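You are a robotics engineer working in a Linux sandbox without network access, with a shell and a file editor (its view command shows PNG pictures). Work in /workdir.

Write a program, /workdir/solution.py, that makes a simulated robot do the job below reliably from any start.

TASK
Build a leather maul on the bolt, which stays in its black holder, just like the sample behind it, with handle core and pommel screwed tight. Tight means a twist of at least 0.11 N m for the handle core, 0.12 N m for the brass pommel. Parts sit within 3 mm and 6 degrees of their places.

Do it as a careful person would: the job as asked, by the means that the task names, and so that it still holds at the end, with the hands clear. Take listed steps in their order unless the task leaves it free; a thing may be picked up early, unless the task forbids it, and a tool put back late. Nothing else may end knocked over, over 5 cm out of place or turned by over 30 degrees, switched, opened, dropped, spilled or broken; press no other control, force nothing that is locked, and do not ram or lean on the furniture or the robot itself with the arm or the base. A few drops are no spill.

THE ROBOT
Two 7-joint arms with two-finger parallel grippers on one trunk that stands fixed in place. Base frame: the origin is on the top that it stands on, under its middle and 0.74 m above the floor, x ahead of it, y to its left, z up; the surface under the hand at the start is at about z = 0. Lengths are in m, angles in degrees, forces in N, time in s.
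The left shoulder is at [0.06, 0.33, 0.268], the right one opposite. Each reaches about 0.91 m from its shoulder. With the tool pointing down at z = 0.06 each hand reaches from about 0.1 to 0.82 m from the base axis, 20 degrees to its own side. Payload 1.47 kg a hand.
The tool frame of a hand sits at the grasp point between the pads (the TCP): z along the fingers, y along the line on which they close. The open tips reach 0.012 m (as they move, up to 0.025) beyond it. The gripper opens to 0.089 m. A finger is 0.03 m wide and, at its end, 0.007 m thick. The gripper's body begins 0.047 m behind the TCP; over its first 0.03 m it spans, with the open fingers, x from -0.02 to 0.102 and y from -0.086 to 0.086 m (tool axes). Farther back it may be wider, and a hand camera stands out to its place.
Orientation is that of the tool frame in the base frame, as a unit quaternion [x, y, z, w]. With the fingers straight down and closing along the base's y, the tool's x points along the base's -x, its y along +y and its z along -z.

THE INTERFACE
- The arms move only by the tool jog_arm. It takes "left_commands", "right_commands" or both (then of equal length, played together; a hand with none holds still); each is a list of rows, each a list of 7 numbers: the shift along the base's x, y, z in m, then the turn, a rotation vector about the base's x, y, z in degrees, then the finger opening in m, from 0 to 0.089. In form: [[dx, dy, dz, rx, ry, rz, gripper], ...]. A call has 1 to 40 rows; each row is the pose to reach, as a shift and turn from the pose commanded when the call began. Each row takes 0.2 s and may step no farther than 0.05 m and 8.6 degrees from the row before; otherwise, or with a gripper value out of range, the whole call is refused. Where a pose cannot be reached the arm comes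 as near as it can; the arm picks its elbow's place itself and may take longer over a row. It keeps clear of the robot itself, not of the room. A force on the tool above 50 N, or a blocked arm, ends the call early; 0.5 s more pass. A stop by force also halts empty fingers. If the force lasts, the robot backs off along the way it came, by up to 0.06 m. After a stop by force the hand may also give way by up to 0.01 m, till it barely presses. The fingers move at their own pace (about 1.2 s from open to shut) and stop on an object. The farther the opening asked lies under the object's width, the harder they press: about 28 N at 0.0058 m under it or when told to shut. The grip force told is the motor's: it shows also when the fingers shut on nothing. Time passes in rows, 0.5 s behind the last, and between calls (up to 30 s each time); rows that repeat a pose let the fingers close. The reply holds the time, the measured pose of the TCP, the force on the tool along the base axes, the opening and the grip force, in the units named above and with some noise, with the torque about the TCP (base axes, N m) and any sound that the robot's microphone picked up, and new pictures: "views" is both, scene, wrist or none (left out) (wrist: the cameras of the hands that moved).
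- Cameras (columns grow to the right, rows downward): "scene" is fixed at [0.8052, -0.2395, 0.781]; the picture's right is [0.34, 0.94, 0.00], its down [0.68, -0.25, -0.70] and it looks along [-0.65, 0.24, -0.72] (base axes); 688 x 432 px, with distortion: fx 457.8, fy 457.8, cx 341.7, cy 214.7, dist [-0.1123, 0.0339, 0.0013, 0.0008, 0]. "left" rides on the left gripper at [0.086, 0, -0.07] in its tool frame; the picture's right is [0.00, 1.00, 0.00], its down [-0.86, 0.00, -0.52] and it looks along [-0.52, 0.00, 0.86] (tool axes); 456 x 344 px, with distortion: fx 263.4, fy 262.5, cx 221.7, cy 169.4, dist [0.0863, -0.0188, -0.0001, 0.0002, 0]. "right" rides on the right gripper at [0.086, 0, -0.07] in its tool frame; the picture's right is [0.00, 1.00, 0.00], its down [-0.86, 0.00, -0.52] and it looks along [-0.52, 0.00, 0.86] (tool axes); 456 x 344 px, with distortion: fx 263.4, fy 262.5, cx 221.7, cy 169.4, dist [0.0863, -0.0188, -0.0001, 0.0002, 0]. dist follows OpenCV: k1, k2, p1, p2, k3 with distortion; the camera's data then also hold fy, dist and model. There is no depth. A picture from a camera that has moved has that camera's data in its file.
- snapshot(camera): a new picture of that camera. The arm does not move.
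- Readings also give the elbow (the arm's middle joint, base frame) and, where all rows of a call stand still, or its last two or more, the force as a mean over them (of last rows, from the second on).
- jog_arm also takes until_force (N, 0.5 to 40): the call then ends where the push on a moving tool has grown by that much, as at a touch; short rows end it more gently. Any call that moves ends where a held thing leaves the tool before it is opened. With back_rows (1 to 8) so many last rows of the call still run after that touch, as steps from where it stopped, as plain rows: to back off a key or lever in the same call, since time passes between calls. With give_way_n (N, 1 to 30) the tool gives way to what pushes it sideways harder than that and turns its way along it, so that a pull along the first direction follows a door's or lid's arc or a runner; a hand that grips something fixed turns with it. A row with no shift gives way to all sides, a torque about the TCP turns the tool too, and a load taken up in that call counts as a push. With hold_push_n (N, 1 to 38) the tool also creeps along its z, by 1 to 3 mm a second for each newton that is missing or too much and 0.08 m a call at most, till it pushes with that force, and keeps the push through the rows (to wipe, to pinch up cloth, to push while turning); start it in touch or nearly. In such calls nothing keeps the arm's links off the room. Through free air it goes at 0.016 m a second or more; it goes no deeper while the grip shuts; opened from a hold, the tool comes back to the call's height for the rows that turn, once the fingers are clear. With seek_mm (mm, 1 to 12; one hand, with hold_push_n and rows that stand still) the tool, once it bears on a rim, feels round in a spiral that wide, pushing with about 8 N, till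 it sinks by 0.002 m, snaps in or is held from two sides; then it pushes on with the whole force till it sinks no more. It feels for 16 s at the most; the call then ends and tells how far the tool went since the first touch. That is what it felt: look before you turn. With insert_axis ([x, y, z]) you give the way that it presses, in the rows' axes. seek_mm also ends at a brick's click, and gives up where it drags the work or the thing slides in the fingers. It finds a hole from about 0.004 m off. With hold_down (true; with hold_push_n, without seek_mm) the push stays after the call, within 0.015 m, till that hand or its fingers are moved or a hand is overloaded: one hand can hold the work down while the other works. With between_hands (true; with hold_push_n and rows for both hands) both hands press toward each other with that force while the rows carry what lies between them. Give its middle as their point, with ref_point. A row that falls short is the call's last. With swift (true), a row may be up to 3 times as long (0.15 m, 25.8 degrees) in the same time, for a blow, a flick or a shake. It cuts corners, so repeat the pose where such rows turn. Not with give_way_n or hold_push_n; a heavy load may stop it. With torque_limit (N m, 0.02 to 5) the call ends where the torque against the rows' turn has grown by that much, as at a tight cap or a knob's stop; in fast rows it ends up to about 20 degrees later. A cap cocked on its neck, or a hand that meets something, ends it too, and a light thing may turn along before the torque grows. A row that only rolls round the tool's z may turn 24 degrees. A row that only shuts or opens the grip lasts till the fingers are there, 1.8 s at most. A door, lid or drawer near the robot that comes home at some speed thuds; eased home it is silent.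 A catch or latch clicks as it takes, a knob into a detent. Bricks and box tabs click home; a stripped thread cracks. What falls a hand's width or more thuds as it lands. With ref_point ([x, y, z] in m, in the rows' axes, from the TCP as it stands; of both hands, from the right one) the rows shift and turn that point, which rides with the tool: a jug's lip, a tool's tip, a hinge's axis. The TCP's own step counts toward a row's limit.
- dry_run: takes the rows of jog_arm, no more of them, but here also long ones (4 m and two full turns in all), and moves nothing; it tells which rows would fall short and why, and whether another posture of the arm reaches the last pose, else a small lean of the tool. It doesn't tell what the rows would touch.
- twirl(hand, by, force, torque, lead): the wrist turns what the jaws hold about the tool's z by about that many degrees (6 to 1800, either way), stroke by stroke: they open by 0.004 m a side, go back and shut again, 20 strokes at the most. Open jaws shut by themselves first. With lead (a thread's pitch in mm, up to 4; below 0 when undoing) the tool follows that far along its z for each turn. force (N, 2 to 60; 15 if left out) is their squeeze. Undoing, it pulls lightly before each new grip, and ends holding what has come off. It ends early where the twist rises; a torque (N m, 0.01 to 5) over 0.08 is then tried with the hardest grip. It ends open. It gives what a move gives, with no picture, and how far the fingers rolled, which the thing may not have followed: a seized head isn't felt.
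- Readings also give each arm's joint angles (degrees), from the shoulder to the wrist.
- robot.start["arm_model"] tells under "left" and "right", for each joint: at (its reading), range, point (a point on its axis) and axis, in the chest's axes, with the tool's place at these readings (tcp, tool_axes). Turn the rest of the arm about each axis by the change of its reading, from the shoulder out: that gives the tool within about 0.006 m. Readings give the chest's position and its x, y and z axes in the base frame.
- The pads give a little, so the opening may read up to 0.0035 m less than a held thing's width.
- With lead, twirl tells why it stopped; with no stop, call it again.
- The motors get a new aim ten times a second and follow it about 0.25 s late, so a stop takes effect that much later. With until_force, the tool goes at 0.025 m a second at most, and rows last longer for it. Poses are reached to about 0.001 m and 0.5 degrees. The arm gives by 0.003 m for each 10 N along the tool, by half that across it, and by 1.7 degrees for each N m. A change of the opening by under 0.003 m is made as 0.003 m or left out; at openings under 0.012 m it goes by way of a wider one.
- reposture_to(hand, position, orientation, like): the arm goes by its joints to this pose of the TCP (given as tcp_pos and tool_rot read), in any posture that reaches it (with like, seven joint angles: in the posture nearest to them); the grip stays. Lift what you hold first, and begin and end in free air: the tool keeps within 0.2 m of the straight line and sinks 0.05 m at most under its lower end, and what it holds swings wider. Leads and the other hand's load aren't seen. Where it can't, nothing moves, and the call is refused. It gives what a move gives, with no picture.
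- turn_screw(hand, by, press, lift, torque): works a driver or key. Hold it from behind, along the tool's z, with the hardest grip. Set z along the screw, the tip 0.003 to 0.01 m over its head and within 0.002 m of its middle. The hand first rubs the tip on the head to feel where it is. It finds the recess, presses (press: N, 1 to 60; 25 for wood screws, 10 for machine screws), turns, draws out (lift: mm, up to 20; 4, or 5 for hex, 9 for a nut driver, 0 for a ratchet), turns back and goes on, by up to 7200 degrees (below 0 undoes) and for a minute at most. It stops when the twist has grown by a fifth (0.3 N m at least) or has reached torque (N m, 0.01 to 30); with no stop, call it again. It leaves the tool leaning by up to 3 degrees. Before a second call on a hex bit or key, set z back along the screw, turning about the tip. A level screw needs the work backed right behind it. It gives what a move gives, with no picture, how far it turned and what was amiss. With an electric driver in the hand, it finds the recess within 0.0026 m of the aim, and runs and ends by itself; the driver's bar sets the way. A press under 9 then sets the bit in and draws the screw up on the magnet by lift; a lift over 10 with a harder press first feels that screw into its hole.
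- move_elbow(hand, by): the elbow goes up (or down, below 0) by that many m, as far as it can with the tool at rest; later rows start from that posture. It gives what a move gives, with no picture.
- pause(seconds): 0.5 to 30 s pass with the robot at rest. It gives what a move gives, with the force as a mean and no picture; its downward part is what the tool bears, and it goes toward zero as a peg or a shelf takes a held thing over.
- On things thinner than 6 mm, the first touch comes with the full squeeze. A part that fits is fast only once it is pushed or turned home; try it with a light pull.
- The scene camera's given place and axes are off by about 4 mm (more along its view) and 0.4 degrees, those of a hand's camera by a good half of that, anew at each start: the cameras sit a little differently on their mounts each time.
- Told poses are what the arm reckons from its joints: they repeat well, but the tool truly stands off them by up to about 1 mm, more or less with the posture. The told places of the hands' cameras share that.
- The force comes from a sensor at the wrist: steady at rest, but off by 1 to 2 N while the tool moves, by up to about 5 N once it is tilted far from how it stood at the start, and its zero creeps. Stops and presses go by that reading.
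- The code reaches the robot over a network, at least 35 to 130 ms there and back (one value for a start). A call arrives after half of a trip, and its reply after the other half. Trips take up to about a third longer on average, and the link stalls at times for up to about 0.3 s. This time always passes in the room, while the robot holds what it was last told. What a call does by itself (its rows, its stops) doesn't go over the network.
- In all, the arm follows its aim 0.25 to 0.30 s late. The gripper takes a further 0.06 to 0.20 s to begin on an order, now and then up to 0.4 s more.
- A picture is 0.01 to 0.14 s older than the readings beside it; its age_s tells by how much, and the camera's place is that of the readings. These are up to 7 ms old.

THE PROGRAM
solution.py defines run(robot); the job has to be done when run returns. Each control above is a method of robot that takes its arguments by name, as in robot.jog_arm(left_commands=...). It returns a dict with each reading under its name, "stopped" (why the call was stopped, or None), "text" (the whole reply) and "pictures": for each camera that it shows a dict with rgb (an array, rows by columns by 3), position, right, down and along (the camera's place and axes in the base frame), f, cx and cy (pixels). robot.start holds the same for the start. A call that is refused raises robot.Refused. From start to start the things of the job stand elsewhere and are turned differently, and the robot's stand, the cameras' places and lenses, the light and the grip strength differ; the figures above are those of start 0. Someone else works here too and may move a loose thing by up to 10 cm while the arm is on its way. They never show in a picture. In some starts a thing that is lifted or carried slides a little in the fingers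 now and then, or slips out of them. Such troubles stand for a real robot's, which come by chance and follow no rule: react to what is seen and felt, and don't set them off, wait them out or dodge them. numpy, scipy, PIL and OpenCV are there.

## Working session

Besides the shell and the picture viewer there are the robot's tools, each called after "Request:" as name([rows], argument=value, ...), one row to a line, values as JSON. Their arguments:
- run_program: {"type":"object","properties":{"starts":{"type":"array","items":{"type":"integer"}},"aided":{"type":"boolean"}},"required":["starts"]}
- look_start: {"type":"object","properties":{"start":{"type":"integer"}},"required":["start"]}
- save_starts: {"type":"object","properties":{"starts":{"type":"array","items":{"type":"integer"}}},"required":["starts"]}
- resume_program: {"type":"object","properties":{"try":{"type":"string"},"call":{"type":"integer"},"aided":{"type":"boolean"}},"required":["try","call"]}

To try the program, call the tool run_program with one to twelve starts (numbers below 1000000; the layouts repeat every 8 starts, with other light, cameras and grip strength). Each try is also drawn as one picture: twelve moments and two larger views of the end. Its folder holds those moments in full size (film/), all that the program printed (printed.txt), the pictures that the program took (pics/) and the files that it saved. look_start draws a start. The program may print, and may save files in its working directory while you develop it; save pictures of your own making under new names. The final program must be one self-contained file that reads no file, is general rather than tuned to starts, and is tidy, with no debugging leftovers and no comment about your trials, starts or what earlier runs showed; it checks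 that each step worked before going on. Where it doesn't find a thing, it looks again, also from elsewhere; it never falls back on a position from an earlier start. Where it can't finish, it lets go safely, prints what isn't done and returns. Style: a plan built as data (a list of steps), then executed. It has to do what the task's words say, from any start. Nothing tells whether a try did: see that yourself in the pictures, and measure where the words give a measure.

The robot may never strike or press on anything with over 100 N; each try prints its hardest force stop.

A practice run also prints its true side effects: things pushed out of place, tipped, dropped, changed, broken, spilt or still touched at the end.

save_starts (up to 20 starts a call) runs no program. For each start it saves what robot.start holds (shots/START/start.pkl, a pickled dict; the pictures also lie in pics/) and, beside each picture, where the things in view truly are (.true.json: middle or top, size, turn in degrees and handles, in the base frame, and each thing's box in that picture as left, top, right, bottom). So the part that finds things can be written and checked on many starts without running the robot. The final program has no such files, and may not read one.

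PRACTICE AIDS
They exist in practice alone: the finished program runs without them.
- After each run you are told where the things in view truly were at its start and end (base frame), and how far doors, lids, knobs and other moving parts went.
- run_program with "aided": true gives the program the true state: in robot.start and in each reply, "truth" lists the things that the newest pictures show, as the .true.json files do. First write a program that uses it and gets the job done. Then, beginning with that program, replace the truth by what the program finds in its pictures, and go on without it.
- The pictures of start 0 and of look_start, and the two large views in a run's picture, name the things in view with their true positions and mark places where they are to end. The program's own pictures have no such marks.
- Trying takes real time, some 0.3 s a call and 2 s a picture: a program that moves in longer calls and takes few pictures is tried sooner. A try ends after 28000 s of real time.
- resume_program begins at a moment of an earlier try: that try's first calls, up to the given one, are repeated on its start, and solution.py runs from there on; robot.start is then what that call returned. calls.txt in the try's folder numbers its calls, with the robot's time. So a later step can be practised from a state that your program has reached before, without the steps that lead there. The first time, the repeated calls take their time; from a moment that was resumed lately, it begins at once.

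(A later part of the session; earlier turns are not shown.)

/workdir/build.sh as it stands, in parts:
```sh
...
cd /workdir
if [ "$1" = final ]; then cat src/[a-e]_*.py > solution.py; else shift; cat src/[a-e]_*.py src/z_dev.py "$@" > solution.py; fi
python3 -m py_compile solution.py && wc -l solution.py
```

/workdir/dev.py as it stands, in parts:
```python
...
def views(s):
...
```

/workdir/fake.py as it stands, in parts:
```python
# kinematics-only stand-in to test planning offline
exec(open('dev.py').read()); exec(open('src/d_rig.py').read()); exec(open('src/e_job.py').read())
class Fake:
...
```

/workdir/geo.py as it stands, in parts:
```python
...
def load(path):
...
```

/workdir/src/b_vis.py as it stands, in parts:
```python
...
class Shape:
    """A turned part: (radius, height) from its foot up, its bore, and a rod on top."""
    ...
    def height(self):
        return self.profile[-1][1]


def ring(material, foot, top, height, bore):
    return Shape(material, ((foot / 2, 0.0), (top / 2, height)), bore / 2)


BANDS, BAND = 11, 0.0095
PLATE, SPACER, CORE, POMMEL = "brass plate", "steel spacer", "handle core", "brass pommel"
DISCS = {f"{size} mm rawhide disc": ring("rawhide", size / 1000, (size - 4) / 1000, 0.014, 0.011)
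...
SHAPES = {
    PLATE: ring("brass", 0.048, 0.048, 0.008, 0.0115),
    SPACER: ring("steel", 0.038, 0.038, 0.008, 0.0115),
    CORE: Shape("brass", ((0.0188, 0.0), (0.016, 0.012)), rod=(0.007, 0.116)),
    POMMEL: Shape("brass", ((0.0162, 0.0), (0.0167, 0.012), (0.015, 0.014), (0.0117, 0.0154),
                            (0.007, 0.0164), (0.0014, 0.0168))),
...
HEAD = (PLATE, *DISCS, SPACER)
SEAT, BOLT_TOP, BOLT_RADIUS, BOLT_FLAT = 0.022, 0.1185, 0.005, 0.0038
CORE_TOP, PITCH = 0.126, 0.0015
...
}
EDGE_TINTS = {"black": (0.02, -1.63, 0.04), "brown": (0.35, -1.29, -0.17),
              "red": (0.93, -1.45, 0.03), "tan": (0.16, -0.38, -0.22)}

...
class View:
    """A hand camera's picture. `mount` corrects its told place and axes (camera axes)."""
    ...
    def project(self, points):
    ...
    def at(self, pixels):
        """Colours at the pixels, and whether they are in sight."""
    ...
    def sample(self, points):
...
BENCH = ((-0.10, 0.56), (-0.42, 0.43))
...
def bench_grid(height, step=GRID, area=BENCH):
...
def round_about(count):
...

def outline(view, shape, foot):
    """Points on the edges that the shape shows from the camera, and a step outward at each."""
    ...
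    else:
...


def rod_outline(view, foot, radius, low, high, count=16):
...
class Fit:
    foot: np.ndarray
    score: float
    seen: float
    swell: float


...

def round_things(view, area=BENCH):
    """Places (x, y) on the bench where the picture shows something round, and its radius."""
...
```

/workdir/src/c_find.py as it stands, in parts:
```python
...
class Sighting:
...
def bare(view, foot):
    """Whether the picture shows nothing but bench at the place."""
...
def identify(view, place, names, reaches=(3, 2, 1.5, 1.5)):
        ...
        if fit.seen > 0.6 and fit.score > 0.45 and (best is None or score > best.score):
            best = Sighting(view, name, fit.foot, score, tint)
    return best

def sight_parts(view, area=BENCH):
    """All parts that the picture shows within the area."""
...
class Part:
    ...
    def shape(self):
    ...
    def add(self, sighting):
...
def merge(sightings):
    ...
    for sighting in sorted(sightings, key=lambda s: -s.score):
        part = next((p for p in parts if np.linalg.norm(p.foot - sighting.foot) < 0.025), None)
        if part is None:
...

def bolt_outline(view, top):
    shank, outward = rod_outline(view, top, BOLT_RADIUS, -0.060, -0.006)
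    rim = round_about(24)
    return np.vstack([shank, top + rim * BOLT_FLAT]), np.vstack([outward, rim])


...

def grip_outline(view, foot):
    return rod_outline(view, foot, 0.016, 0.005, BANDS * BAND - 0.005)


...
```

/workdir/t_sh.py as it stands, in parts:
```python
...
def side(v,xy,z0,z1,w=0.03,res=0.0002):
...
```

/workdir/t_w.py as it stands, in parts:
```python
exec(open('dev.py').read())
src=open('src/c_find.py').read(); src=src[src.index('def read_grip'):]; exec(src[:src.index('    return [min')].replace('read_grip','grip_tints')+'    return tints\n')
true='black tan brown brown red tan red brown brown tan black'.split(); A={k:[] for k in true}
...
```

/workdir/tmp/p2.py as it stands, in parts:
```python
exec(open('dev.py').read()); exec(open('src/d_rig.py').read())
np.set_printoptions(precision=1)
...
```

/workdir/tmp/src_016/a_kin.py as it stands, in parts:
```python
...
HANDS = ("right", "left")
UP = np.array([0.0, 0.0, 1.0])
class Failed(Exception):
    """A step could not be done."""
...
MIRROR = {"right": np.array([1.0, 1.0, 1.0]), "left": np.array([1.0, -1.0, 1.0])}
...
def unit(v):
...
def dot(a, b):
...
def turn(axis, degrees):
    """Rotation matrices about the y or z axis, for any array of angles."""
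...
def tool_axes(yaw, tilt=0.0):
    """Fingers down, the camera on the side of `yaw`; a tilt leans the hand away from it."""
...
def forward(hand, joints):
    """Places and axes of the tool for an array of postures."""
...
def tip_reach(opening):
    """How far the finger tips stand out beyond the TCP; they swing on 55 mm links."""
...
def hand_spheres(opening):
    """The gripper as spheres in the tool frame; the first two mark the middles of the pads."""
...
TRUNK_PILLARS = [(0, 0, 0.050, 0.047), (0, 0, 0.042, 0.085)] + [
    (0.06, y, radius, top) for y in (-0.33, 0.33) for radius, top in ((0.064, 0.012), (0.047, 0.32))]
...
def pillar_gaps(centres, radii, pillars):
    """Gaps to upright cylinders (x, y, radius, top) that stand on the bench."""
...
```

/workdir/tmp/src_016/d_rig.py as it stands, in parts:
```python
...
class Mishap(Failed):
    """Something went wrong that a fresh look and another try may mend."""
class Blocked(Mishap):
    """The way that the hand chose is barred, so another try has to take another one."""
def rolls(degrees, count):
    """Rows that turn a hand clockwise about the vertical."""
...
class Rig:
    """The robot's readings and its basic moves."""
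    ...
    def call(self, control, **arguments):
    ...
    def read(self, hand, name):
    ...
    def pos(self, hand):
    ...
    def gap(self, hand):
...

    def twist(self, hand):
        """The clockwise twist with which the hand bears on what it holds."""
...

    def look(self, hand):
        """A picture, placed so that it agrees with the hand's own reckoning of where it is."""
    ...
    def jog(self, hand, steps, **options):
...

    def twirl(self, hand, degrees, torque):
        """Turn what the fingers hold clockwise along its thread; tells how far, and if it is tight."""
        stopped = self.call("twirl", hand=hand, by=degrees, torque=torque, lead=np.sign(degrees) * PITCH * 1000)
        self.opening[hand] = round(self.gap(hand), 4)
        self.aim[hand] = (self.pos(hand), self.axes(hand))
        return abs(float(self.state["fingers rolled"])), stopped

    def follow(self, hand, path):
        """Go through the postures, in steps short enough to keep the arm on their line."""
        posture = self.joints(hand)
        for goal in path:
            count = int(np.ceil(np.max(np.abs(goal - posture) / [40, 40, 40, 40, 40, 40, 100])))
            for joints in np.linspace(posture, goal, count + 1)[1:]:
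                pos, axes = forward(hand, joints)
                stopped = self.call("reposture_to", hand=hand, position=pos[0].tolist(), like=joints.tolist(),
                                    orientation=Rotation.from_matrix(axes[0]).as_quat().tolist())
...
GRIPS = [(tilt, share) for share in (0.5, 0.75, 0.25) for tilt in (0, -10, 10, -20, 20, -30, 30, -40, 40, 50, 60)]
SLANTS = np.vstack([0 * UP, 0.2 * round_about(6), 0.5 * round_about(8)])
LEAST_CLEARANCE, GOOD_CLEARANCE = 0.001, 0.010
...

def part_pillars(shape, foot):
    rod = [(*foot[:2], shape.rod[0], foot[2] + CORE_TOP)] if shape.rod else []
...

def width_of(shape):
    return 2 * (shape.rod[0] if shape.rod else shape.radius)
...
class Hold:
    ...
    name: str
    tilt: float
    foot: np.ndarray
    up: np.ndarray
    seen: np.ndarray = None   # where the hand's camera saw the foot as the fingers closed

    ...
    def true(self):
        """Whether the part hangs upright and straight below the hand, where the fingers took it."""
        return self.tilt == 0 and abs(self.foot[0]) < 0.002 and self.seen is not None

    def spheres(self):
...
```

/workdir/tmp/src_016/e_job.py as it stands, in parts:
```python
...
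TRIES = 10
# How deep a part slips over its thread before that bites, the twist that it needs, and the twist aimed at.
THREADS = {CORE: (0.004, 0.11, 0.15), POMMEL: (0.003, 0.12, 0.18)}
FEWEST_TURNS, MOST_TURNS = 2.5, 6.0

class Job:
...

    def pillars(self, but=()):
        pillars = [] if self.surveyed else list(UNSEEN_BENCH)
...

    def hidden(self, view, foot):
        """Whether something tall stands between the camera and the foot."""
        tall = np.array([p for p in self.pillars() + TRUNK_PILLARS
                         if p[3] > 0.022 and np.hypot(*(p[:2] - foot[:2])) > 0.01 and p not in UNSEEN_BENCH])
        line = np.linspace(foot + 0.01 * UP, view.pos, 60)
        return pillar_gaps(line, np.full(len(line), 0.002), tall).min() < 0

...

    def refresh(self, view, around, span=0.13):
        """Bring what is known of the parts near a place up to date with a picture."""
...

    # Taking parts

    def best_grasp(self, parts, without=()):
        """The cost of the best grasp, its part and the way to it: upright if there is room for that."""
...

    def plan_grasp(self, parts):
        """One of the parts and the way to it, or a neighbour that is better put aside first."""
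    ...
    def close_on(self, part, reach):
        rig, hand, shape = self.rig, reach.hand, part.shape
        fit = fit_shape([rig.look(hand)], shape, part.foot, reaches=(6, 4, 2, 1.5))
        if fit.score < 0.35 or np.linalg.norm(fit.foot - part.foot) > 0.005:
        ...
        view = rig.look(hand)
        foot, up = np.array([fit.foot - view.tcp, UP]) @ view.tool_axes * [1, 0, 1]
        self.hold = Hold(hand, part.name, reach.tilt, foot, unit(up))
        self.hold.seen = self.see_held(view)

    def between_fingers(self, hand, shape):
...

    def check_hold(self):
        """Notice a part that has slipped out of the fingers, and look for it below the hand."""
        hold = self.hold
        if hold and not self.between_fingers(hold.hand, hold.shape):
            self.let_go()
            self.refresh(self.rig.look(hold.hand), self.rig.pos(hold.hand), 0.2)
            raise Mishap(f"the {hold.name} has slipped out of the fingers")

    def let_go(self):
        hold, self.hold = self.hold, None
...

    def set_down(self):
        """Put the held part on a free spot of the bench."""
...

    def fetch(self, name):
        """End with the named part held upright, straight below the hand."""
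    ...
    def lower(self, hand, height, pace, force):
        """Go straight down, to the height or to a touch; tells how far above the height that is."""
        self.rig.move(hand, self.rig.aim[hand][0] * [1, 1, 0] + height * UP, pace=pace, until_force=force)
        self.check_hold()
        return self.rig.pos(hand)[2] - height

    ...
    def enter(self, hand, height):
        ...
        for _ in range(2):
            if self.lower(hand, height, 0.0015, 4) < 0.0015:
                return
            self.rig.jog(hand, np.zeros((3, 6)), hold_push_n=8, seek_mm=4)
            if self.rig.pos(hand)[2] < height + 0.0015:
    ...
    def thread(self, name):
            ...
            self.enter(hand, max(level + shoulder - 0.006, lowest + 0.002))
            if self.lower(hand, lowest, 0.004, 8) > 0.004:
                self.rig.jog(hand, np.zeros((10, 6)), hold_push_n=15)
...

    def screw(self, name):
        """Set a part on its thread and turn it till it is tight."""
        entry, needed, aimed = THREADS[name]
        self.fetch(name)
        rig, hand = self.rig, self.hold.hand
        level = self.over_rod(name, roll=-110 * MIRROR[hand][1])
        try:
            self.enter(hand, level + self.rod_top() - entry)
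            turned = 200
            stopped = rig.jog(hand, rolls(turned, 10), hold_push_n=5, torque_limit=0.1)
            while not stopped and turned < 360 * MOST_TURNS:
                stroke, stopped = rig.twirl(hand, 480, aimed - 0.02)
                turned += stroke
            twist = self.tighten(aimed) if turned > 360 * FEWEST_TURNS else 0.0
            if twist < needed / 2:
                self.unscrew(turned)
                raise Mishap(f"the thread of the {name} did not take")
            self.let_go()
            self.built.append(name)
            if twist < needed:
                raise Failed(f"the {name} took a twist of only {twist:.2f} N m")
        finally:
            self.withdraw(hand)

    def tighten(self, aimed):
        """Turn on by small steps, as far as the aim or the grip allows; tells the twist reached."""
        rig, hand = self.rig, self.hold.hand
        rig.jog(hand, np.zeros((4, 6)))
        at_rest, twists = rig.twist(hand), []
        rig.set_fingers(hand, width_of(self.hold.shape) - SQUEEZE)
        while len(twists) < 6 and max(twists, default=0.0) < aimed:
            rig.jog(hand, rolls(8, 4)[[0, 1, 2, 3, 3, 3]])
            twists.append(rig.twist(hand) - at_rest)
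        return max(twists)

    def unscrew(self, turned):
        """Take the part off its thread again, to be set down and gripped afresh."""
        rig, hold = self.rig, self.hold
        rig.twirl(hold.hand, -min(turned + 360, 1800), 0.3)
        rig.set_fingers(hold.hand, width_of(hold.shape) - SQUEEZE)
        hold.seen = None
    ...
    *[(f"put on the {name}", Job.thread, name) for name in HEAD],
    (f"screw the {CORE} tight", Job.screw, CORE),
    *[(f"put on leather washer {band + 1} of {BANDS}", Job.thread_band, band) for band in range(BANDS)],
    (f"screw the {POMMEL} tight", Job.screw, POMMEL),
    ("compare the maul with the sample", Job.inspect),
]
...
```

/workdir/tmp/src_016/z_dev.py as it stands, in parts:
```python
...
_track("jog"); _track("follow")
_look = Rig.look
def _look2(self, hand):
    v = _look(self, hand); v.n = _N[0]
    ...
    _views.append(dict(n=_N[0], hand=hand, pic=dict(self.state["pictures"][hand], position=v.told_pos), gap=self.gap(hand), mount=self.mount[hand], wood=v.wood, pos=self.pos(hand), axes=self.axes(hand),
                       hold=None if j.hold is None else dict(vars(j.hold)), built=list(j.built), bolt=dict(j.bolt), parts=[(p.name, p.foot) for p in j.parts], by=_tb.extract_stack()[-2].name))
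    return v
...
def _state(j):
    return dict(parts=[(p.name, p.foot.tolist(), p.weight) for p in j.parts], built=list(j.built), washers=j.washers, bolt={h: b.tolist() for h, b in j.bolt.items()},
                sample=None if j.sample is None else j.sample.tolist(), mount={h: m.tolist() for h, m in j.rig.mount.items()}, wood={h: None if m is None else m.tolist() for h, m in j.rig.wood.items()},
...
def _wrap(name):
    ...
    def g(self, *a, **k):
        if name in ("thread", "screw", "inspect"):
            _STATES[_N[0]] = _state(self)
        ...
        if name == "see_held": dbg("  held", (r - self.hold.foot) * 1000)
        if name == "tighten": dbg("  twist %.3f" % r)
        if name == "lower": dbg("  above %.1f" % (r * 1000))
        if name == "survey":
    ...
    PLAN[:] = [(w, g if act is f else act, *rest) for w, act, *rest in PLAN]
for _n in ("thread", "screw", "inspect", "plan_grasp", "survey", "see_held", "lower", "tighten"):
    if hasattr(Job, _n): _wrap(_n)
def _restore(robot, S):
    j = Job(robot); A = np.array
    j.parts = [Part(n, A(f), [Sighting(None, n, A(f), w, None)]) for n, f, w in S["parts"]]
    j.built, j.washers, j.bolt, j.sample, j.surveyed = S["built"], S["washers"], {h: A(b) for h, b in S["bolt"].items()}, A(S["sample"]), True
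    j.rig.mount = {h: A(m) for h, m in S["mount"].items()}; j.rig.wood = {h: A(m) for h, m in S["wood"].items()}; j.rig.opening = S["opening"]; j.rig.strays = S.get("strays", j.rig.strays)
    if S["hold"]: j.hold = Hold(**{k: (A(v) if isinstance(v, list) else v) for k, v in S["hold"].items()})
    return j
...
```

```bash
cd /workdir && python3 - <<'E'
p='src/b_vis.py'; s=open(p).read()
s=s.replace('''EDGE_TINTS = {"black": (0.02, -1.63, 0.04), "brown": (0.35, -1.29, -0.17),
              "red": (0.93, -1.45, 0.03), "tan": (0.16, -0.38, -0.22)}''','''EDGE_TINTS = {"black": (-0.03, -1.65, 0.11), "brown": (0.35, -1.31, -0.19),
              "red": (0.98, -1.53, 0.05), "tan": (0.16, -0.42, -0.26)}''')
a=s.index('def outline(view'); b=s.index('def round_things')
s=s[:a]+'''def around(up, count):
    """Directions all round an axis."""
    aside = unit(np.cross(UP, up)) if abs(up[2]) < 0.999 else unit(np.cross(up, [1.0, 0.0, 0.0]))
    return round_about(count)[:, :2] @ [np.cross(aside, up), aside]


def rim_edge(middle, up, radius, outward):
    """An edge is its points, the way outward at each of them, and the way along it."""
    return np.array([middle + outward * radius, outward, np.cross(outward, up)])


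def side_edges(view, foot, up, radii, heights):
    aside = unit(np.cross(foot - view.pos, up))
    outward = np.repeat([aside, -aside], len(heights), axis=0)
    points = foot + np.tile(heights, 2)[:, None] * up + np.resize(radii, len(outward))[:, None] * outward
    return np.array([points, outward, np.broadcast_to(up, outward.shape)])


def outline(view, shape, foot, up=UP):
    """The edges that a part shows to the camera."""
    (foot_r, _), (top_r, height) = shape.profile[0], shape.profile[-1]
    rim, sight = around(up, 48), unit(foot + up * height / 2 - view.pos)
    aside, from_below = unit(np.cross(sight, up)), sight @ up
    hole = shape.bore or BOLT_RADIUS
    edges = [rim_edge(foot, up, hole, rim[::2])] if from_below > 0.3 else []
    if len(shape.profile) > 2:
        skin = np.vstack([foot + around(up, 96) * r + up * z for r, z in shape.profile])
        outward, rays = round_about(48)[:, :2] @ [aside, np.cross(aside, sight)], skin - view.pos
        edges.append([skin[np.argmax(rays / (rays @ sight)[:, None] @ outward.T, axis=0)], outward,
                      np.cross(outward, sight)])
        return np.hstack(edges + [rim_edge(foot, up, foot_r, rim[(rim @ sight < 0) & (from_below > 0.3)])])
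    wall = unit(rim * height + up * (foot_r - top_r))
    near = dot(wall, unit(view.pos - foot - rim * foot_r)) > 0.15
    top = near | (from_below < -0.1)
    if shape.rod:
        rod_r, rod_top = shape.rod
        top &= (np.abs(rim @ aside) * top_r > rod_r + 0.002) | (rim @ sight < 0)
        edges.append(side_edges(view, foot, up, rod_r, np.linspace(height + 0.02, rod_top - 0.008, 16)))
    elif from_below < -0.3:
        edges.append(rim_edge(foot + up * height, up, hole, rim[::2]))
    if abs(from_below) < 0.4:
        share = np.linspace(0.2, 0.8, 4)
        edges.append(side_edges(view, foot, up, foot_r + share * (top_r - foot_r), share * height))
    return np.hstack(edges + [rim_edge(foot, up, foot_r, rim[near | (from_below > 0.1)]),
                              rim_edge(foot + up * height, up, top_r, rim[top])])


def edge_offsets(view, edges, reach):
    """How far (pixels) the picture's edges lie from the given ones, along which normals, how clear."""
    points, outward, along = edges
    pixels = view.project(points)
    along = unit(view.project(points + 1e-4 * along) - pixels)
    normals = along[:, ::-1] * [1, -1]
    normals *= np.sign(dot(normals, view.project(points + 1e-4 * outward) - pixels) + 1e-12)[:, None]
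    steps = np.arange(-reach - 1, reach + 1.01, 0.25)
    lines = pixels[:, None] + steps[:, None] * normals[:, None]
    colours, seen = view.at(lines + np.multiply.outer([-0.7, 0, 0.7], along)[:, :, None])
    colours = np.sqrt(np.maximum(colours.mean(axis=0), 0) + 10)
    slope = np.linalg.norm(colours[:, 6:] - colours[:, :-6], axis=2)
    steps = steps[3:-3]
    best = np.argmax((slope * np.exp(-0.5 * (steps / (1.2 * reach)) ** 2))[:, 1:-1], axis=1) + 1
    before, peak, after = (slope[np.arange(len(best)), best + i] for i in (-1, 0, 1))
    curve = np.minimum(before - 2 * peak + after, -1e-6)
    offsets = steps[best] + 0.25 * np.clip(0.5 * (before - after) / curve, -1.5, 1.5)
    return offsets, normals, peak ** 2 / (peak ** 2 + 0.6 ** 2), seen.all(axis=(0, 2))


@dataclass
class Fit:
    foot: np.ndarray
    up: np.ndarray
    score: float
    seen: float


def fit_outline(views, edges_of, foot, reaches=(3, 2, 1.5, 1.5), ways=np.eye(3)[:2], up=UP, spins=np.eye(3)[:0]):
    """Shift edges_of(view, foot, up) along `ways` and turn them about `spins` till they lie on the pictures' edges."""
    foot, lever = np.array(foot, float), 0.02
    for reach in reaches:
        rows, offsets, weights, in_sight = [], [], [], []
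        for view in views:
            points, outward, _ = edges = edges_of(view, foot, up)
            offset, normals, clear, seen = edge_offsets(view, edges, reach)
            pixels = view.project(points)
            motions = (*ways, *(np.cross(spin, points - foot) / lever for spin in spins), outward)
            rows.append(np.column_stack([dot(view.project(points + 1e-4 * motion) - pixels, normals) * 10
                                         for motion in motions]))
            offsets.append(offset)
            weights.append(clear * seen)
            in_sight.append(seen)
        rows, offsets, weights, in_sight = map(np.concatenate, (rows, offsets, weights, in_sight))
        damping = np.diag([0.02] * (len(motions) - 1) + [0.5])
        step = np.zeros(len(motions))
        for spread in (reach, reach / 2, 0.5, 0.4):
            weighted = rows.T * (weights / (1 + ((offsets - rows @ step) / spread) ** 2))
            step = np.linalg.solve(weighted @ rows + damping, weighted @ offsets)
        foot = foot + step[:len(ways)] @ ways / 1000
        up = Rotation.from_rotvec(step[len(ways):-1] @ spins / 1000 / lever).apply(up)
    misfit = offsets - rows[:, :-1] @ step[:-1]
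    score = np.sum(weights * np.exp(-0.5 * (misfit / 0.7) ** 2)) / max(in_sight.sum(), 1)
    return Fit(foot, up, score, in_sight.mean())


def fit_shape(views, shape, foot, up=UP, **options):
    """The place of a part that rests on the bench, and where it points if it lies on its side."""
    spins = np.eye(3)[2:] if abs(up[2]) < 0.9 else np.eye(3)[:0]
    return fit_outline(views, lambda view, *pose: outline(view, shape, *pose), foot, up=up, spins=spins, **options)


'''+s[b:]
open(p,'w').write(s)

p='src/c_find.py'; s=open(p).read()
s=s.replace('''def bolt_outline(view, top):
    shank, outward = rod_outline(view, top, BOLT_RADIUS, -0.060, -0.006)
    rim = round_about(24)
    return np.vstack([shank, top + rim * BOLT_FLAT]), np.vstack([outward, rim])
''','''def bolt_outline(view, top, up):
    return np.hstack([side_edges(view, top, up, BOLT_RADIUS, np.linspace(-0.060, -0.006, 16)),
                      rim_edge(top, up, BOLT_FLAT, round_about(24))])
''')
s=s.replace('''def grip_outline(view, foot):
    return rod_outline(view, foot, 0.016, 0.005, BANDS * BAND - 0.005)
''','''def grip_outline(view, foot, up):
    return side_edges(view, foot, up, 0.016, np.linspace(0.005, BANDS * BAND - 0.005, 16))
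''')
s=s.replace('''    foot: np.ndarray
    score: float
    tint: np.ndarray
''','''    foot: np.ndarray
    up: np.ndarray
    score: float
''').replace("Sighting(view, name, fit.foot, score, tint)","Sighting(view, name, fit.foot, fit.up, score)")
s=s.replace('''def sight_parts(view, area=BENCH):''','''def fallen_poses(shape):
    """The ways that a part may lie, other than upright: the height of its foot, and its axis."""
    (foot_r, _), (far_r, length) = shape.profile[0], shape.rod or shape.profile[1]
    lean = np.arctan2(foot_r - far_r, length)
    poses = [(foot_r * np.cos(lean), way * np.cos(lean) - UP * np.sin(lean)) for way in round_about(48)]
    return poses + [(shape.height, -UP)] if lean and not shape.rod else poses


def fallen_guesses(view, shape, area):
    """The places and axes at which a fallen part's edges would best run along the picture's."""
    down, right = np.gradient(cv2.GaussianBlur(np.sqrt(view.rgb + 10), None, 1.2), axis=(0, 1))
    slopes = right + 1j * down
    grain = np.sum(slopes ** 2, axis=2) / (np.sum(np.abs(slopes) ** 2, axis=2) + 0.15 ** 2) * view.free
    places = bench_grid(0.0, 0.003, area).reshape(-1, 3)
    places = places[view.sample(places[:, None] + 0.015 * UP)[1][:, 0]
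                    & (np.linalg.norm(places - view.pos, axis=1) < 1.8 * view.pos[2])]
    tiles = (places // 0.06) @ [100, 1, 0]
    guesses = []
    for tile in np.unique(tiles):
        shifts = places[tiles == tile] - (middle := places[tiles == tile].mean(axis=0))
        for height, up in fallen_poses(shape):
            points, _, along = outline(view, shape, middle + height * UP, up)[:, ::3]
            along = unit(view.project(points + 1e-4 * along) - view.project(points)) @ [1, 1j]
            pixels = np.round(view.project(points + shifts[:, None])).astype(int)
            column, row = np.clip(pixels, 0, np.array(grain.shape[::-1]) - 1).T
            scores = -np.real(np.conj(along ** 2) @ grain[row, column]) / len(points)
            guesses.append((scores.max(), middle + shifts[np.argmax(scores)] + height * UP, up))
    return [guess[1:] for guess in sorted(guesses, key=lambda guess: -guess[0])[:60] if guess[0] > 0.25]


def sight_fallen(view, name, area):
    """Where the picture may show the named part on its side or upside down."""
    fits = [fit_shape([view], SHAPES[name], foot, up, reaches=(4, 3, 2, 1.5))
            for foot, up in fallen_guesses(view, SHAPES[name], area)]
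    return [Sighting(view, name, fit.foot, fit.up, fit.score) for fit in fits if fit.seen > 0.7 and fit.score > 0.3]


def sight_parts(view, area=BENCH):''')
open(p,'w').write(s)
E
cat > t_e.py <<'E'
exec(open('dev.py').read())
V=pickle.load(open('runs/016_start22/views.pkl','rb')); name='46 mm rawhide disc'; ims=[]
for o in [v for v in V if v['n']>138][:12]:
    v=View(o['pic'],o['gap'],o['mount'],o['wood']); t=time.time()
    S=sorted(sight_fallen(v,name,BENCH),key=lambda s:-s.score); K=[]
    for s in S:
        if all(np.linalg.norm(s.foot-k.foot)>0.02 or s.up@k.up<0.8 for k in K): K.append(s)
    print(o['n'],'%.1fs'%(time.time()-t),' | '.join('%.2f (%.0f,%.0f) %s'%(s.score,*(s.foot+s.up*.007)[:2]*1e3,'flip' if s.up[2]<-.9 else '%.0f'%np.degrees(np.arctan2(s.up[1],s.up[0]))) for s in K[:6]))
E
python3 t_e.py
```

```text
Traceback (most recent call last):
  File "/workdir/t_e.py", line 5, in <module>
    S=sorted(sight_fallen(v,name,BENCH),key=lambda s:-s.score); K=[]
             ~~~~~~~~~~~~^^^^^^^^^^^^^^
  File "<string>", line 101, in sight_fallen
  File "<string>", line 82, in fallen_guesses
  File "<string>", line 132, in sample
  File "<string>", line 127, in at
cv2.error: OpenCV(4.12.0) /io/opencv/modules/imgproc/src/imgwarp.cpp:1713: error: (-215:Assertion failed) dst.cols < SHRT_MAX && dst.rows < SHRT_MAX && src.cols < SHRT_MAX && src.rows < SHRT_MAX in function 'remap'
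```

```bash
cd /workdir && python3 - <<'E'
p='src/c_find.py'; s=open(p).read()
s=s.replace('''    places = bench_grid(0.0, 0.003, area).reshape(-1, 3)
    places = places[view.sample(places[:, None] + 0.015 * UP)[1][:, 0]
                    & (np.linalg.norm(places - view.pos, axis=1) < 1.8 * view.pos[2])]
''','''    places = bench_grid(0.0, 0.003, area)
    places = places[view.sample(places + 0.015 * UP)[1] & (np.linalg.norm(places - view.pos, axis=2) < 1.8 * view.pos[2])]
''')
open(p,'w').write(s)
E
python3 t_e.py
```

```text
140 8.2s 0.76 (328,-106) -96 | 0.50 (250,-47) -89 | 0.45 (261,-210) -153 | 0.45 (328,-112) 88 | 0.44 (326,-279) flip | 0.43 (210,51) -117
142 11.6s 0.73 (328,-106) -97 | 0.65 (-64,-13) -102 | 0.56 (234,-44) -90 | 0.50 (328,-112) 88 | 0.49 (215,29) -111 | 0.49 (260,-211) -145
144 11.2s 0.78 (326,-107) -96 | 0.66 (240,-45) -91 | 0.50 (322,-112) 93 | 0.46 (328,-280) 40 | 0.41 (467,-246) 8 | 0.41 (467,-295) 8
146 9.6s 0.61 (-39,-28) -99 | 0.54 (17,-287) 114 | 0.53 (218,-44) -90 | 0.52 (43,111) -5 | 0.49 (200,14) 7 | 0.48 (-82,-101) 94
149 9.0s 0.72 (328,-106) -96 | 0.61 (70,-277) 89 | 0.58 (326,-283) flip | 0.51 (80,-273) -87 | 0.40 (337,-243) 2 | 0.39 (14,-277) 92
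153 11.6s 0.75 (-58,21) 87 | 0.72 (328,-107) -96 | 0.55 (-10,134) flip | 0.54 (249,45) 91 | 0.52 (222,45) 90 | 0.48 (217,363) 163
155 11.1s 0.80 (329,-107) -95 | 0.66 (241,46) 90 | 0.50 (325,-109) 77 | 0.45 (468,-150) 7 | 0.44 (263,114) -3 | 0.43 (119,110) flip
158 7.4s 0.63 (72,-277) 91 | 0.56 (262,-211) flip | 0.53 (-63,7) -134 | 0.47 (95,-369) -61 | 0.45 (102,-394) 90 | 0.43 (42,-268) -66
162 9.9s 0.61 (-35,21) 86 | 0.55 (219,46) 90 | 0.54 (42,140) -2 | 0.54 (-99,-0) 86 | 0.54 (243,46) 90 | 0.51 (46,276) -129
165 9.5s 0.60 (35,178) 89 | 0.48 (220,239) -171 | 0.45 (76,269) -104 | 0.43 (222,239) flip | 0.42 (217,369) 176 | 0.40 (215,372) -18
167 8.3s 0.46 (483,41) -7 | 0.43 (152,183) -13 | 0.42 (196,308) 143 | 0.42 (200,310) 12 | 0.42 (226,239) 5 | 0.39 (330,266) -155
175 9.4s 0.55 (154,-379) 85 | 0.52 (261,-211) -11 | 0.51 (88,-278) 90 | 0.42 (468,-46) -6 | 0.42 (329,-285) -154 | 0.42 (329,-281) 164
```

```bash
cd /workdir && python3 - <<'E'
def rep(s,a,b,n=1):
    assert s.count(a)==n,(a,s.count(a)); return s.replace(a,b)
def between(s,a,b,new):
    i=s.index(a); j=s.index(b,i); return s[:i]+new+s[j:]

p='src/b_vis.py'; s=open(p).read()
s=rep(s,'''        return self.profile[-1][1]

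''','''        return self.profile[-1][1]

    @property
    def slope(self):
        """How far (radians) its axis dips when it lies on its side."""
        far, length = self.rod or self.profile[1]
        return np.arctan2(self.profile[0][0] - far, length)

''')
open(p,'w').write(s)

p='src/c_find.py'; s=open(p).read()
s=between(s,'def fallen_poses','def sight_parts','''def fallen_poses(shape):
    """The ways that a part may lie, other than upright: the height of its foot, and its axis."""
    cos, sin = np.cos(shape.slope), np.sin(shape.slope)
    poses = [(shape.profile[0][0] * cos, way * cos - UP * sin) for way in round_about(48)]
    return poses + [(shape.height, -UP)] if shape.slope and not shape.rod else poses


def fallen_guesses(view, shape, fixtures):
    """The feet and axes at which a fallen part's edges would best run along the picture's."""
    down, right = np.gradient(cv2.GaussianBlur(np.sqrt(view.rgb + 10), None, 1.2), axis=(0, 1))
    slopes = right + 1j * down
    grain = np.sum(slopes ** 2, axis=2) / (np.sum(np.abs(slopes) ** 2, axis=2) + 0.15 ** 2) * view.free
    places = bench_grid(0.0, 0.003)
    places = places[view.sample(places + 0.015 * UP)[1] & (np.linalg.norm(places - view.pos, axis=2) < 0.55)]
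    places = places[pillar_gaps(places, np.zeros(len(places)), fixtures).min(axis=1) > 0]
    tiles = (places // 0.08) @ [100, 1, 0]
    guesses = []
    for tile in np.unique(tiles):
        middle = places[tiles == tile].mean(axis=0)
        shifts = places[tiles == tile] - middle
        for height, up in fallen_poses(shape):
            points, _, along = outline(view, shape, middle + height * UP, up)[:, ::3]
            along = unit(view.project(points + 1e-4 * along) - view.project(points)) @ [1, 1j]
            pixels = np.round(view.project(points + shifts[:, None])).astype(int)
            column, row = np.clip(pixels, 0, np.array(grain.shape[::-1]) - 1).T
            scores = -np.real(np.conj(along ** 2) @ grain[row, column]) / len(points)
            guesses.append((scores.max(), middle + shifts[np.argmax(scores)] + height * UP, up))
    return [guess[1:] for guess in sorted(guesses, key=lambda guess: -guess[0])[:60]]


def sight_fallen(view, name, fixtures):
    """Where, clear of the fixtures, the picture may show the named part on its side or upside down."""
    fits = [fit_shape([view], SHAPES[name], foot, up, reaches=(4, 3, 2, 1.5))
            for foot, up in fallen_guesses(view, SHAPES[name], fixtures)]
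    fits = sorted((fit for fit in fits if fit.seen > 0.7 and fit.score > 0.45), key=lambda fit: -fit.score)
    return [Part(name, fit.foot, fit.up) for fit in fits[:12]]


''')
s=rep(s,'''    foot: np.ndarray
    up: np.ndarray
    score: float
''','''    foot: np.ndarray
    score: float
''').replace("Sighting(view, name, fit.foot, fit.up, score)","Sighting(view, name, fit.foot, score)")
s=rep(s,'''    foot: np.ndarray
    sightings: list = field(default_factory=list)

    @property
    def shape(self):
        return SHAPES[self.name]
''','''    foot: np.ndarray
    up: np.ndarray = field(default_factory=UP.copy)
    sightings: list = field(default_factory=list)

    @property
    def shape(self):
        return SHAPES[self.name]

    @property
    def fallen(self):
        return self.up[2] < 0.9

    def near(self, place):
        """Whether it takes up the room of a part that stands or lies at the place."""
        return np.hypot(*(self.foot - place)[:2]) < 0.025

    def fit(self, views, **options):
        return fit_shape(views, self.shape, self.foot, self.up, **options)
''')
s=rep(s,"if np.linalg.norm(p.foot - sighting.foot) < 0.025), None)","if p.near(sighting.foot)), None)")
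open(p,'w').write(s)

p='src/d_rig.py'; s=open(p).read()
s=between(s,'    def twirl(','    def follow','''    def twirl(self, hand, degrees, torque):
        """Turn what the fingers hold clockwise along its thread, up to that twist; tells how far."""
        self.call("twirl", hand=hand, by=degrees, torque=torque, force=40, lead=np.sign(degrees) * PITCH * 1000)
        self.opening[hand] = round(self.gap(hand), 4)
        self.aim[hand] = (self.pos(hand), self.axes(hand))
        return abs(float(self.state["fingers rolled"]))

    def twist(self, hand, middle, degrees=0.0):
        """Swing the hand clockwise round the vertical through `middle`; tells its twist on that when at rest."""
        arm = self.aim[hand][0] - middle
        self.jog(hand, [[*(turn("z", -angle) @ arm - arm), 0, 0, -angle] for angle in (degrees / 2, *[degrees] * 4)])
        lever = self.pos(hand) - middle
        return (self.read(hand, "ft_torque") + np.cross(lever, self.read(hand, "wrist_force")))[2]

''')
s=between(s,'    def twist(self, hand):','    def look(','')
s=between(s,'def part_pillars','def width_of','''def part_pillars(shape, foot, up=UP):
    lean = np.hypot(*up[:2])
    pieces = [(shape.radius, shape.height)] + ([(shape.rod[0], CORE_TOP)] if shape.rod else [])
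    return [(x, y, radius, max(z, foot[2]) + radius * lean) for radius, length in pieces
            for x, y, z in foot + np.outer(np.linspace(length, 0, 1 + int(length * lean / 0.008)), up)]


''')
s=rep(s,'''@dataclass
class Hold:''','''def fallen_offset(part, yaw, tilt):
    """Where the foot of a fallen part lies in the tool frame, pinched near the ends of the pads."""
    shape, axes = part.shape, tool_axes(yaw, float(tilt))
    pinch = part.foot + part.up * (0.045 if shape.rod else 0.002 if shape.slope > 0 else shape.height / 2)
    pinch[2] = max(pinch[2], TIP_HEIGHT + np.abs(axes[2]) @ [0.015, 0.0, 0.008])
    return np.array([0.0, 0.0, tip_reach(width_of(shape)) - 0.008]) + (part.foot - pinch) @ axes


def standing_tilt(up):
    """The hand's tilt at which a part stands upright whose axis in the tool frame is `up`."""
    return round(np.degrees(np.arctan2(up[0], -up[2])))


def release_tilts(shape, standing):
    """Tilts of the hand at which a part may be let go: to stand, to tip onto its foot, or else to lie on its side."""
    leans = [0] if shape.rod else [0, 20, 40] + [90 + np.degrees(shape.slope)] * (abs(standing) > 115)
    tilts = [standing - np.copysign(lean, standing) for lean in leans if lean <= abs(standing)]
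    return [tilt for tilt in tilts if -42 <= tilt <= 70]


@dataclass
class Hold:''')
s=rep(s,'''    tilt: float
    foot: np.ndarray
    up: np.ndarray
    seen''','''    foot: np.ndarray
    up: np.ndarray
    seen''')
s=rep(s,'''        return self.tilt == 0 and abs(self.foot[0]) < 0.002 and self.seen is not None
''','''        return abs(standing_tilt(self.up)) < 3 and abs(self.foot[0]) < 0.002 and self.seen is not None

    def foot_height(self, tilt):
        """How high its foot is when it, or else a finger, comes down on the bench with the hand at that tilt."""
        vertical = tool_axes(0.0, float(tilt))[2]
        rise = np.clip(vertical @ self.up, -1, 1)
        corners = np.array([(x, 0.0, tip_reach(width_of(self.shape))) for x in (-0.015, 0.015)])
        return max(0.001 - np.min((corners - self.foot) @ vertical),
                   *(r * np.sqrt(1 - rise ** 2) - z * rise for r, z in self.shape.profile))
''')
s=rep(s,'''SLANTS =''','''RIGHTING_TILTS = (-30, -20, -40, -10, 0, 40, 50, 60)
SLANTS =''')
open(p,'w').write(s)

p='src/e_job.py'; s=open(p).read()
s=between(s,'# How deep a part slips','FEWEST_TURNS','''THREAD_ENTRY = {CORE: 0.004, POMMEL: 0.003}   # how deep a part slips over its thread before that bites
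SEATED_TWIST, SPARE_TWIST = 0.08, 0.05
''')
s=between(s,'    def pillars(self','    def hidden','''    def wanted(self, name):
        """How many such parts should still be lying on the bench."""
        return [*HEAD, CORE, *self.washers, POMMEL].count(name) - self.built.count(name)

    def fixtures(self):
        pillars = [] if self.surveyed else list(UNSEEN_BENCH)
        if self.sample is None:
            pillars += UNSEEN_SAMPLE
        else:
            x, y = self.sample[:2]
            pillars += stand_pillars(self.sample) + [(x, y, 0.030, 0.07), (x, y, 0.024, 0.11), (x, y, 0.018, 0.25)]
            pillars += [(x + 0.040, y + along, 0.007, 0.032) for along in np.linspace(-0.045, 0.045, 10)]
        if self.bolt:
            foot = np.mean(list(self.bolt.values()), axis=0) * [1, 1, 0] + SEAT * UP
            pillars += stand_pillars(foot) + [(*foot[:2], 0.007, self.rod_top())]
            for name in self.built:
                pillars.append(part_pillars(SHAPES[name], foot)[0])
                foot = foot + SHAPES[name].height * UP
        return pillars

    def pillars(self, but=()):
        return self.fixtures() + [pillar for part in self.parts if part not in but
                                  for pillar in part_pillars(part.shape, part.foot, part.up)]

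''')
s=rep(s,'''        tall = np.array([p for p in self.pillars() + TRUNK_PILLARS
                         if p[3] > 0.022 and np.hypot(*(p[:2] - foot[:2])) > 0.01 and p not in UNSEEN_BENCH])
        line = np.linspace(foot + 0.01 * UP, view.pos, 60)
''','''        pillars = self.pillars(but=[part for part in self.parts if part.near(foot)]) + TRUNK_PILLARS
        tall = np.array([pillar for pillar in pillars if pillar[3] > 0.022 and pillar not in UNSEEN_BENCH])
        line = np.linspace(foot + 0.01 * UP, view.pos, 60)
''')
s=between(s,'    def refresh(','    # Taking parts','''    def refresh(self, view, place, span=0.13):
        """Bring what is known of the parts near a place up to date with a picture."""
        area = [(max(middle - span, low), min(middle + span, high)) for middle, (low, high) in zip(place, BENCH)]
        seen = [s for s in sight_parts(view, area) if not self.hidden(view, s.foot)]
        for part in list(self.parts):
            match = next((s for s in seen if np.linalg.norm(s.foot - part.foot) < 0.008), None)
            if part.fallen:
                seen = [s for s in seen if not part.near(s.foot)]
            elif match:
                seen.remove(match)
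                part.add(match)
            elif not self.hidden(view, part.foot) and bare(view, part.foot):
                self.parts.remove(part)
        for sighting in seen:
            if sighting.score > 0.5:
                self.note(Part(sighting.name, sighting.foot, sightings=[sighting]))

    def note(self, part):
        self.parts = [part] + [other for other in self.parts if not other.near(part.foot)]

    def named(self, name):
        return [part for part in self.parts if part.name == name]

    def search(self, name):
        """Look over the bench for a missing part, which may have fallen over."""
        views, guesses = [], []
        for hand in sorted(HANDS, key=self.parked):
            here = self.rig.pos(hand)
            for post in sorted(SEARCH_POSTS, key=lambda post: np.linalg.norm(post - here)):
                if view := self.look_from(hand, post):
                    views.append(view)
                    self.refresh(view, (0.2, 0.0), 0.5)
                    guesses += sight_fallen(view, name, np.array(self.fixtures() + TRUNK_PILLARS))
                    self.note_fallen(guesses, views)
                    if len(views) > 1 and len(self.named(name)) >= self.wanted(name):
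                        return

    def note_fallen(self, guesses, views):
        """Take the best guess that two pictures bear out better than they do any known part at its place."""
        fits = []
        for guess in guesses:
            showing = [view for view in views if not self.hidden(view, guess.foot)
                       and view.sample(outline(view, guess.shape, guess.foot, guess.up)[0])[1].mean() > 0.8]
            if len(showing) > 1 and (fit := guess.fit(showing)).score > 0.55 and all(
                    part.fit(showing).score < fit.score for part in self.parts if part.near(fit.foot)):
                fits.append(fit)
        if fits:
            best = max(fits, key=lambda fit: fit.score)
            self.note(Part(guesses[0].name, best.foot, best.up))

    def choose(self, name):
        """The parts of that name, or only a fallen one; the bench is searched if one is missing."""
        if len(self.named(name)) < self.wanted(name):
            self.search(name)
        if not self.named(name):
            raise Failed(f"no {name} was found")
        return [part for part in self.named(name) if part.fallen] or self.named(name)

''')
s=between(s,'    def best_grasp','    def plan_grasp','''    def grasps(self, part):
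        """The ways to take a part, the best first: tilt, the foot's place in the tool frame, yaws, extra cost."""
        if not part.fallen:
            return [(tilt, hold_offset(part.shape, tilt, share), YAWS,
                     0 if (tilt, share) == GRIPS[0] else 30 + 0.5 * abs(tilt) + 40 * abs(share - 0.5))
                    for tilt, share in GRIPS]
        heading = np.degrees(np.arctan2(part.up[1], part.up[0]))
        poses = [(heading + (180 if tilt > 0 else 0), tilt) for tilt in RIGHTING_TILTS]
        return [(tilt, fallen_offset(part, yaw, tilt), YAWS if part.up[2] < -0.9 else [yaw], 0) for yaw, tilt in poses
                if release_tilts(part.shape, standing_tilt(part.up @ tool_axes(yaw, float(tilt))))]

    def best_grasp(self, parts, without=()):
        """The cost of the best grasp, its part and the way to it: upright if there is room for that."""
        options = []
        for grasps in zip(*map(self.grasps, parts)):
            for part, (tilt, offset, yaws, extra) in zip(parts, grasps):
                lifts = (0.03, 0.085) if part.shape.rod and not part.fallen else (0.04, 0.135)
                for hand in HANDS:
                    if reach := self.reach(hand, part.foot, offset, tilt, lifts, hand_spheres(width_of(part.shape) + PLAY),
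                                           but=(part, *without), yaws=yaws):
                        options.append((reach.cost + extra, part, reach))
            if any(reach.clearance >= GOOD_CLEARANCE for _, _, reach in options):
                break
        return min(options, key=lambda option: option[0], default=(np.inf, None, None))

''')
s=rep(s,"fit = fit_shape([rig.look(hand)], shape, part.foot, reaches=(6, 4, 2, 1.5))","fit = part.fit([rig.look(hand)], reaches=(6, 4, 2, 1.5))")
s=rep(s,'''[fit.foot - view.tcp, UP]) @ view.tool_axes * [1, 0, 1]
        self.hold = Hold(hand, part.name, reach.tilt, foot, unit(up))
        self.hold.seen = self.see_held(view)
''','''[fit.foot - view.tcp, fit.up]) @ view.tool_axes * [1, 0, 1]
        self.hold = Hold(hand, part.name, foot, unit(up))
        self.hold.seen = None if part.fallen else self.see_held(view)
''')
s=between(s,'    def check_hold','    def let_go','''    def check_hold(self):
        hold = self.hold
        if hold and not self.between_fingers(hold.hand, hold.shape):
            self.let_go()
            raise Mishap(f"the {hold.name} has slipped out of the fingers")

''')
s=between(s,'    def set_down','    def fetch','''    def free_spot(self):
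        """The way to a place on the bench where the held part can be let go."""
        hold = self.hold
        spots = bench_grid(0.0, 0.01, FREE_BENCH).reshape(-1, 3)
        pillars = np.array(self.pillars() + TRUNK_PILLARS)
        room = pillar_gaps(spots, np.full(len(spots), hold.shape.radius), pillars)
        room = np.minimum((room - 0.05 * (pillars[:, 3] > 0.05)).min(axis=1), 0.06)
        merit = room - 0.05 * np.linalg.norm(spots - self.rig.pos(hold.hand), axis=1)
        for tilt in release_tilts(hold.shape, standing_tilt(hold.up)):
            for spot in spots[np.argsort(-merit)[:200:10]]:
                reach = self.reach(hold.hand, spot + hold.foot_height(tilt) * UP, hold.foot, tilt,
                                   (0.02 + 0.02 * np.cos(np.radians(tilt)), 0.135), hand_spheres(width_of(hold.shape) + PLAY))
                if reach and reach.clearance >= GOOD_CLEARANCE / 2:
                    return spot, reach
        raise Failed(f"there is no room to put the {hold.name} down")

    def set_down(self):
        """Put the held part on the bench, as nearly upright as the hand can turn it."""
        rig, hold = self.rig, self.hold
        spot, reach = self.free_spot()
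        self.travel(reach)
        rig.follow(hold.hand, reach.postures[1:2])
        self.check_hold()
        if not rig.move(hold.hand, reach.pos + 0.015 * UP, reach.axes, until_force=5):
            rig.move(hold.hand, reach.pos - 0.001 * UP, pace=0.0015, until_force=3)
        self.let_go()
        if reach.tilt == standing_tilt(hold.up):
            self.note(Part(hold.name, spot))
        rig.move(hold.hand, forward(hold.hand, reach.postures[1])[0][0])
        rig.follow(hold.hand, reach.postures[2:])

''')
s=rep(s,'''until_force=force)
        self.check_hold()
''','''until_force=force)
''')
s=rep(s,'''            if self.lower(hand, height, 0.0015, 4) < 0.0015:
                return
''','''            short = self.lower(hand, height, 0.0015, 4)
            self.check_hold()
            if short < 0.0015:
                return
''')
s=rep(s,"if self.lower(hand, lowest, 0.004, 8) > 0.004:","if self.lower(hand, lowest, 0.004, 8) > 0.004 and self.between_fingers(hand, shape):")
s=between(s,'    def screw(','    def unscrew','''    def screw(self, name):
        """Set a part on its thread and run it down to its seat."""
        self.fetch(name)
        rig, hand = self.rig, self.hold.hand
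        level = self.over_rod(name, roll=-110 * MIRROR[hand][1])
        try:
            self.enter(hand, level + self.rod_top() - THREAD_ENTRY[name])
            turned = stroke = 200
            rig.jog(hand, rolls(turned, 10), hold_push_n=5, torque_limit=0.1)
            while stroke > 90 and turned < 360 * MOST_TURNS:
                stroke = rig.twirl(hand, 480, SEATED_TWIST)
                turned += stroke
            if not FEWEST_TURNS < turned / 360 < MOST_TURNS:
                self.unscrew(turned)
                raise Mishap(f"the thread of the {name} did not take")
            self.let_go()
            self.built.append(name)
        finally:
            self.withdraw(hand)

    def tighten(self, name, needed):
        """Twist the topmost part by its brass; for the core from the side, as the fingers slip on its thin rod."""
        rig, brass = self.rig, Shape("brass", SHAPES[name].profile)
        opening = width_of(brass) + 2.5 * PLAY
        tilt, share, yaws = (80, 0.7, np.arange(125.0, 240.0, 5.0)) if SHAPES[name].rod else (0, 0.5, YAWS)
        feet = {hand: top * [1, 1, 0] + (self.stack_top() - brass.height) * UP for hand, top in self.bolt.items()}
        reaches = [self.reach(hand, foot, hold_offset(brass, tilt, share), tilt, (0.045 * np.cos(np.radians(tilt)), 0.135),
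                              hand_spheres(opening), yaws=yaws) for hand, foot in feet.items()]
        reach = min(filter(None, reaches), key=lambda reach: reach.cost, default=None)
        if reach is None:
            raise Failed(f"the {name} is out of reach")
        hand, foot = reach.hand, feet[reach.hand]
        rig.set_fingers(hand, opening)
        self.travel(reach)
        rig.follow(hand, reach.postures[1:2])
        try:
            if rig.move(hand, reach.pos, reach.axes, pace=0.004, until_force=6):
                raise Blocked(f"the fingers met something beside the {name}")
            twists = [rig.twist(hand, foot)]
            rig.set_fingers(hand, 0.0)
            if not self.between_fingers(hand, brass):
                raise Mishap(f"the fingers did not close on the {name}")
            while len(twists) < 8 and max(twists) - twists[0] < needed + SPARE_TWIST:
                twists.append(rig.twist(hand, foot, 3.0))
        finally:
            rig.set_fingers(hand, opening)
            slack = rig.twist(hand, foot)
            rig.move(hand, rig.aim[hand][0] + 0.135 * UP)
        twist = np.max(twists - np.linspace(twists[0], slack, len(twists)))
        if twist < needed + SPARE_TWIST / 2:
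            raise Mishap(f"the {name} took a twist of only {twist:.2f} N m")

''')
s=rep(s,'''    (f"screw the {CORE} tight", Job.screw, CORE),
''','''    (f"screw on the {CORE}", Job.screw, CORE),
    (f"tighten the {CORE}", Job.tighten, CORE, 0.11),
''')
s=rep(s,'''    (f"screw the {POMMEL} tight", Job.screw, POMMEL),
''','''    (f"screw on the {POMMEL}", Job.screw, POMMEL),
    (f"tighten the {POMMEL}", Job.tighten, POMMEL, 0.12),
''')
s=rep(s,'f"put on leather washer {band + 1} of {BANDS}"','f"put on washer {band + 1}"')
open(p,'w').write(s)

p='src/z_dev.py'; s=open(p).read()
s=rep(s,'''        if name == "tighten": dbg("  twist %.3f" % r)
''','''        if name == "search": dbg("  found", [(p.name, (p.foot * 1000).round().tolist(), p.up.round(2).tolist()) for p in self.named(a[0])])
        if name == "free_spot": dbg("  spot", r[0] * 1000, "tilt", r[1].tilt, "standing", standing_tilt(self.hold.up), "clear %.0f" % (r[1].clearance * 1000))
''')
s=rep(s,'if name in ("thread", "screw", "inspect"):','if name in ("thread", "screw", "inspect", "tighten", "search"):')
s=rep(s,'"lower", "tighten"):','"lower", "tighten", "search", "free_spot"):')
s=rep(s,'parts=[(p.name, p.foot.tolist(), p.weight) for p in j.parts], built','ups=[p.up.tolist() for p in j.parts], parts=[(p.name, p.foot.tolist(), p.weight) for p in j.parts], built')
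s=rep(s,'''[Part(n, A(f), [Sighting(None, n, A(f), w, None)]) for n, f, w in S["parts"]]''','''[Part(n, A(f), A(u), [Sighting(None, n, A(f), w)]) for (n, f, w), u in zip(S["parts"], S.get("ups", [UP] * 30))]''')
s=rep(s,'''for k, v in S["hold"].items()})''','''for k, v in S["hold"].items() if k != "tilt"})''')
s=rep(s,'''_look = Rig.look
''','''_twist = Rig.twist
def _twist2(self, *a):
    r = _twist(self, *a); dbg("  twist %.0f" % (r * 1000)); return r
Rig.twist = _twist2
_look = Rig.look
''')
s=rep(s,'''parts=[(p.name, p.foot) for p in j.parts], by''','''fixtures=j.fixtures(), parts=[(p.name, p.foot) for p in j.parts], by''')
open(p,'w').write(s)
E
cat > tmp/e1.py <<'E'
def _experiment(robot):
    j = _restore(robot, _S); rig = j.rig; h = "left"
    j.hold = None
    if CORE not in j.built: j.built.append(CORE)
    rig.opening[h] = rig.gap(h)
    rig.set_fingers(h, 0.026)
    j.withdraw(h)
    j.attempt(Job.tighten, CORE, 0.11)
    j.attempt(Job.thread_band, 0)
E
./exp.sh 016_start17 285 tmp/e1.py; grep -n "Part(\|Sighting(" t_p.py t_t.py | head
```

```text
1758 solution.py[43, 54, 56, 81, 102, 120, 140, 147, 166, 208, 226, 244, 264, 295]
```

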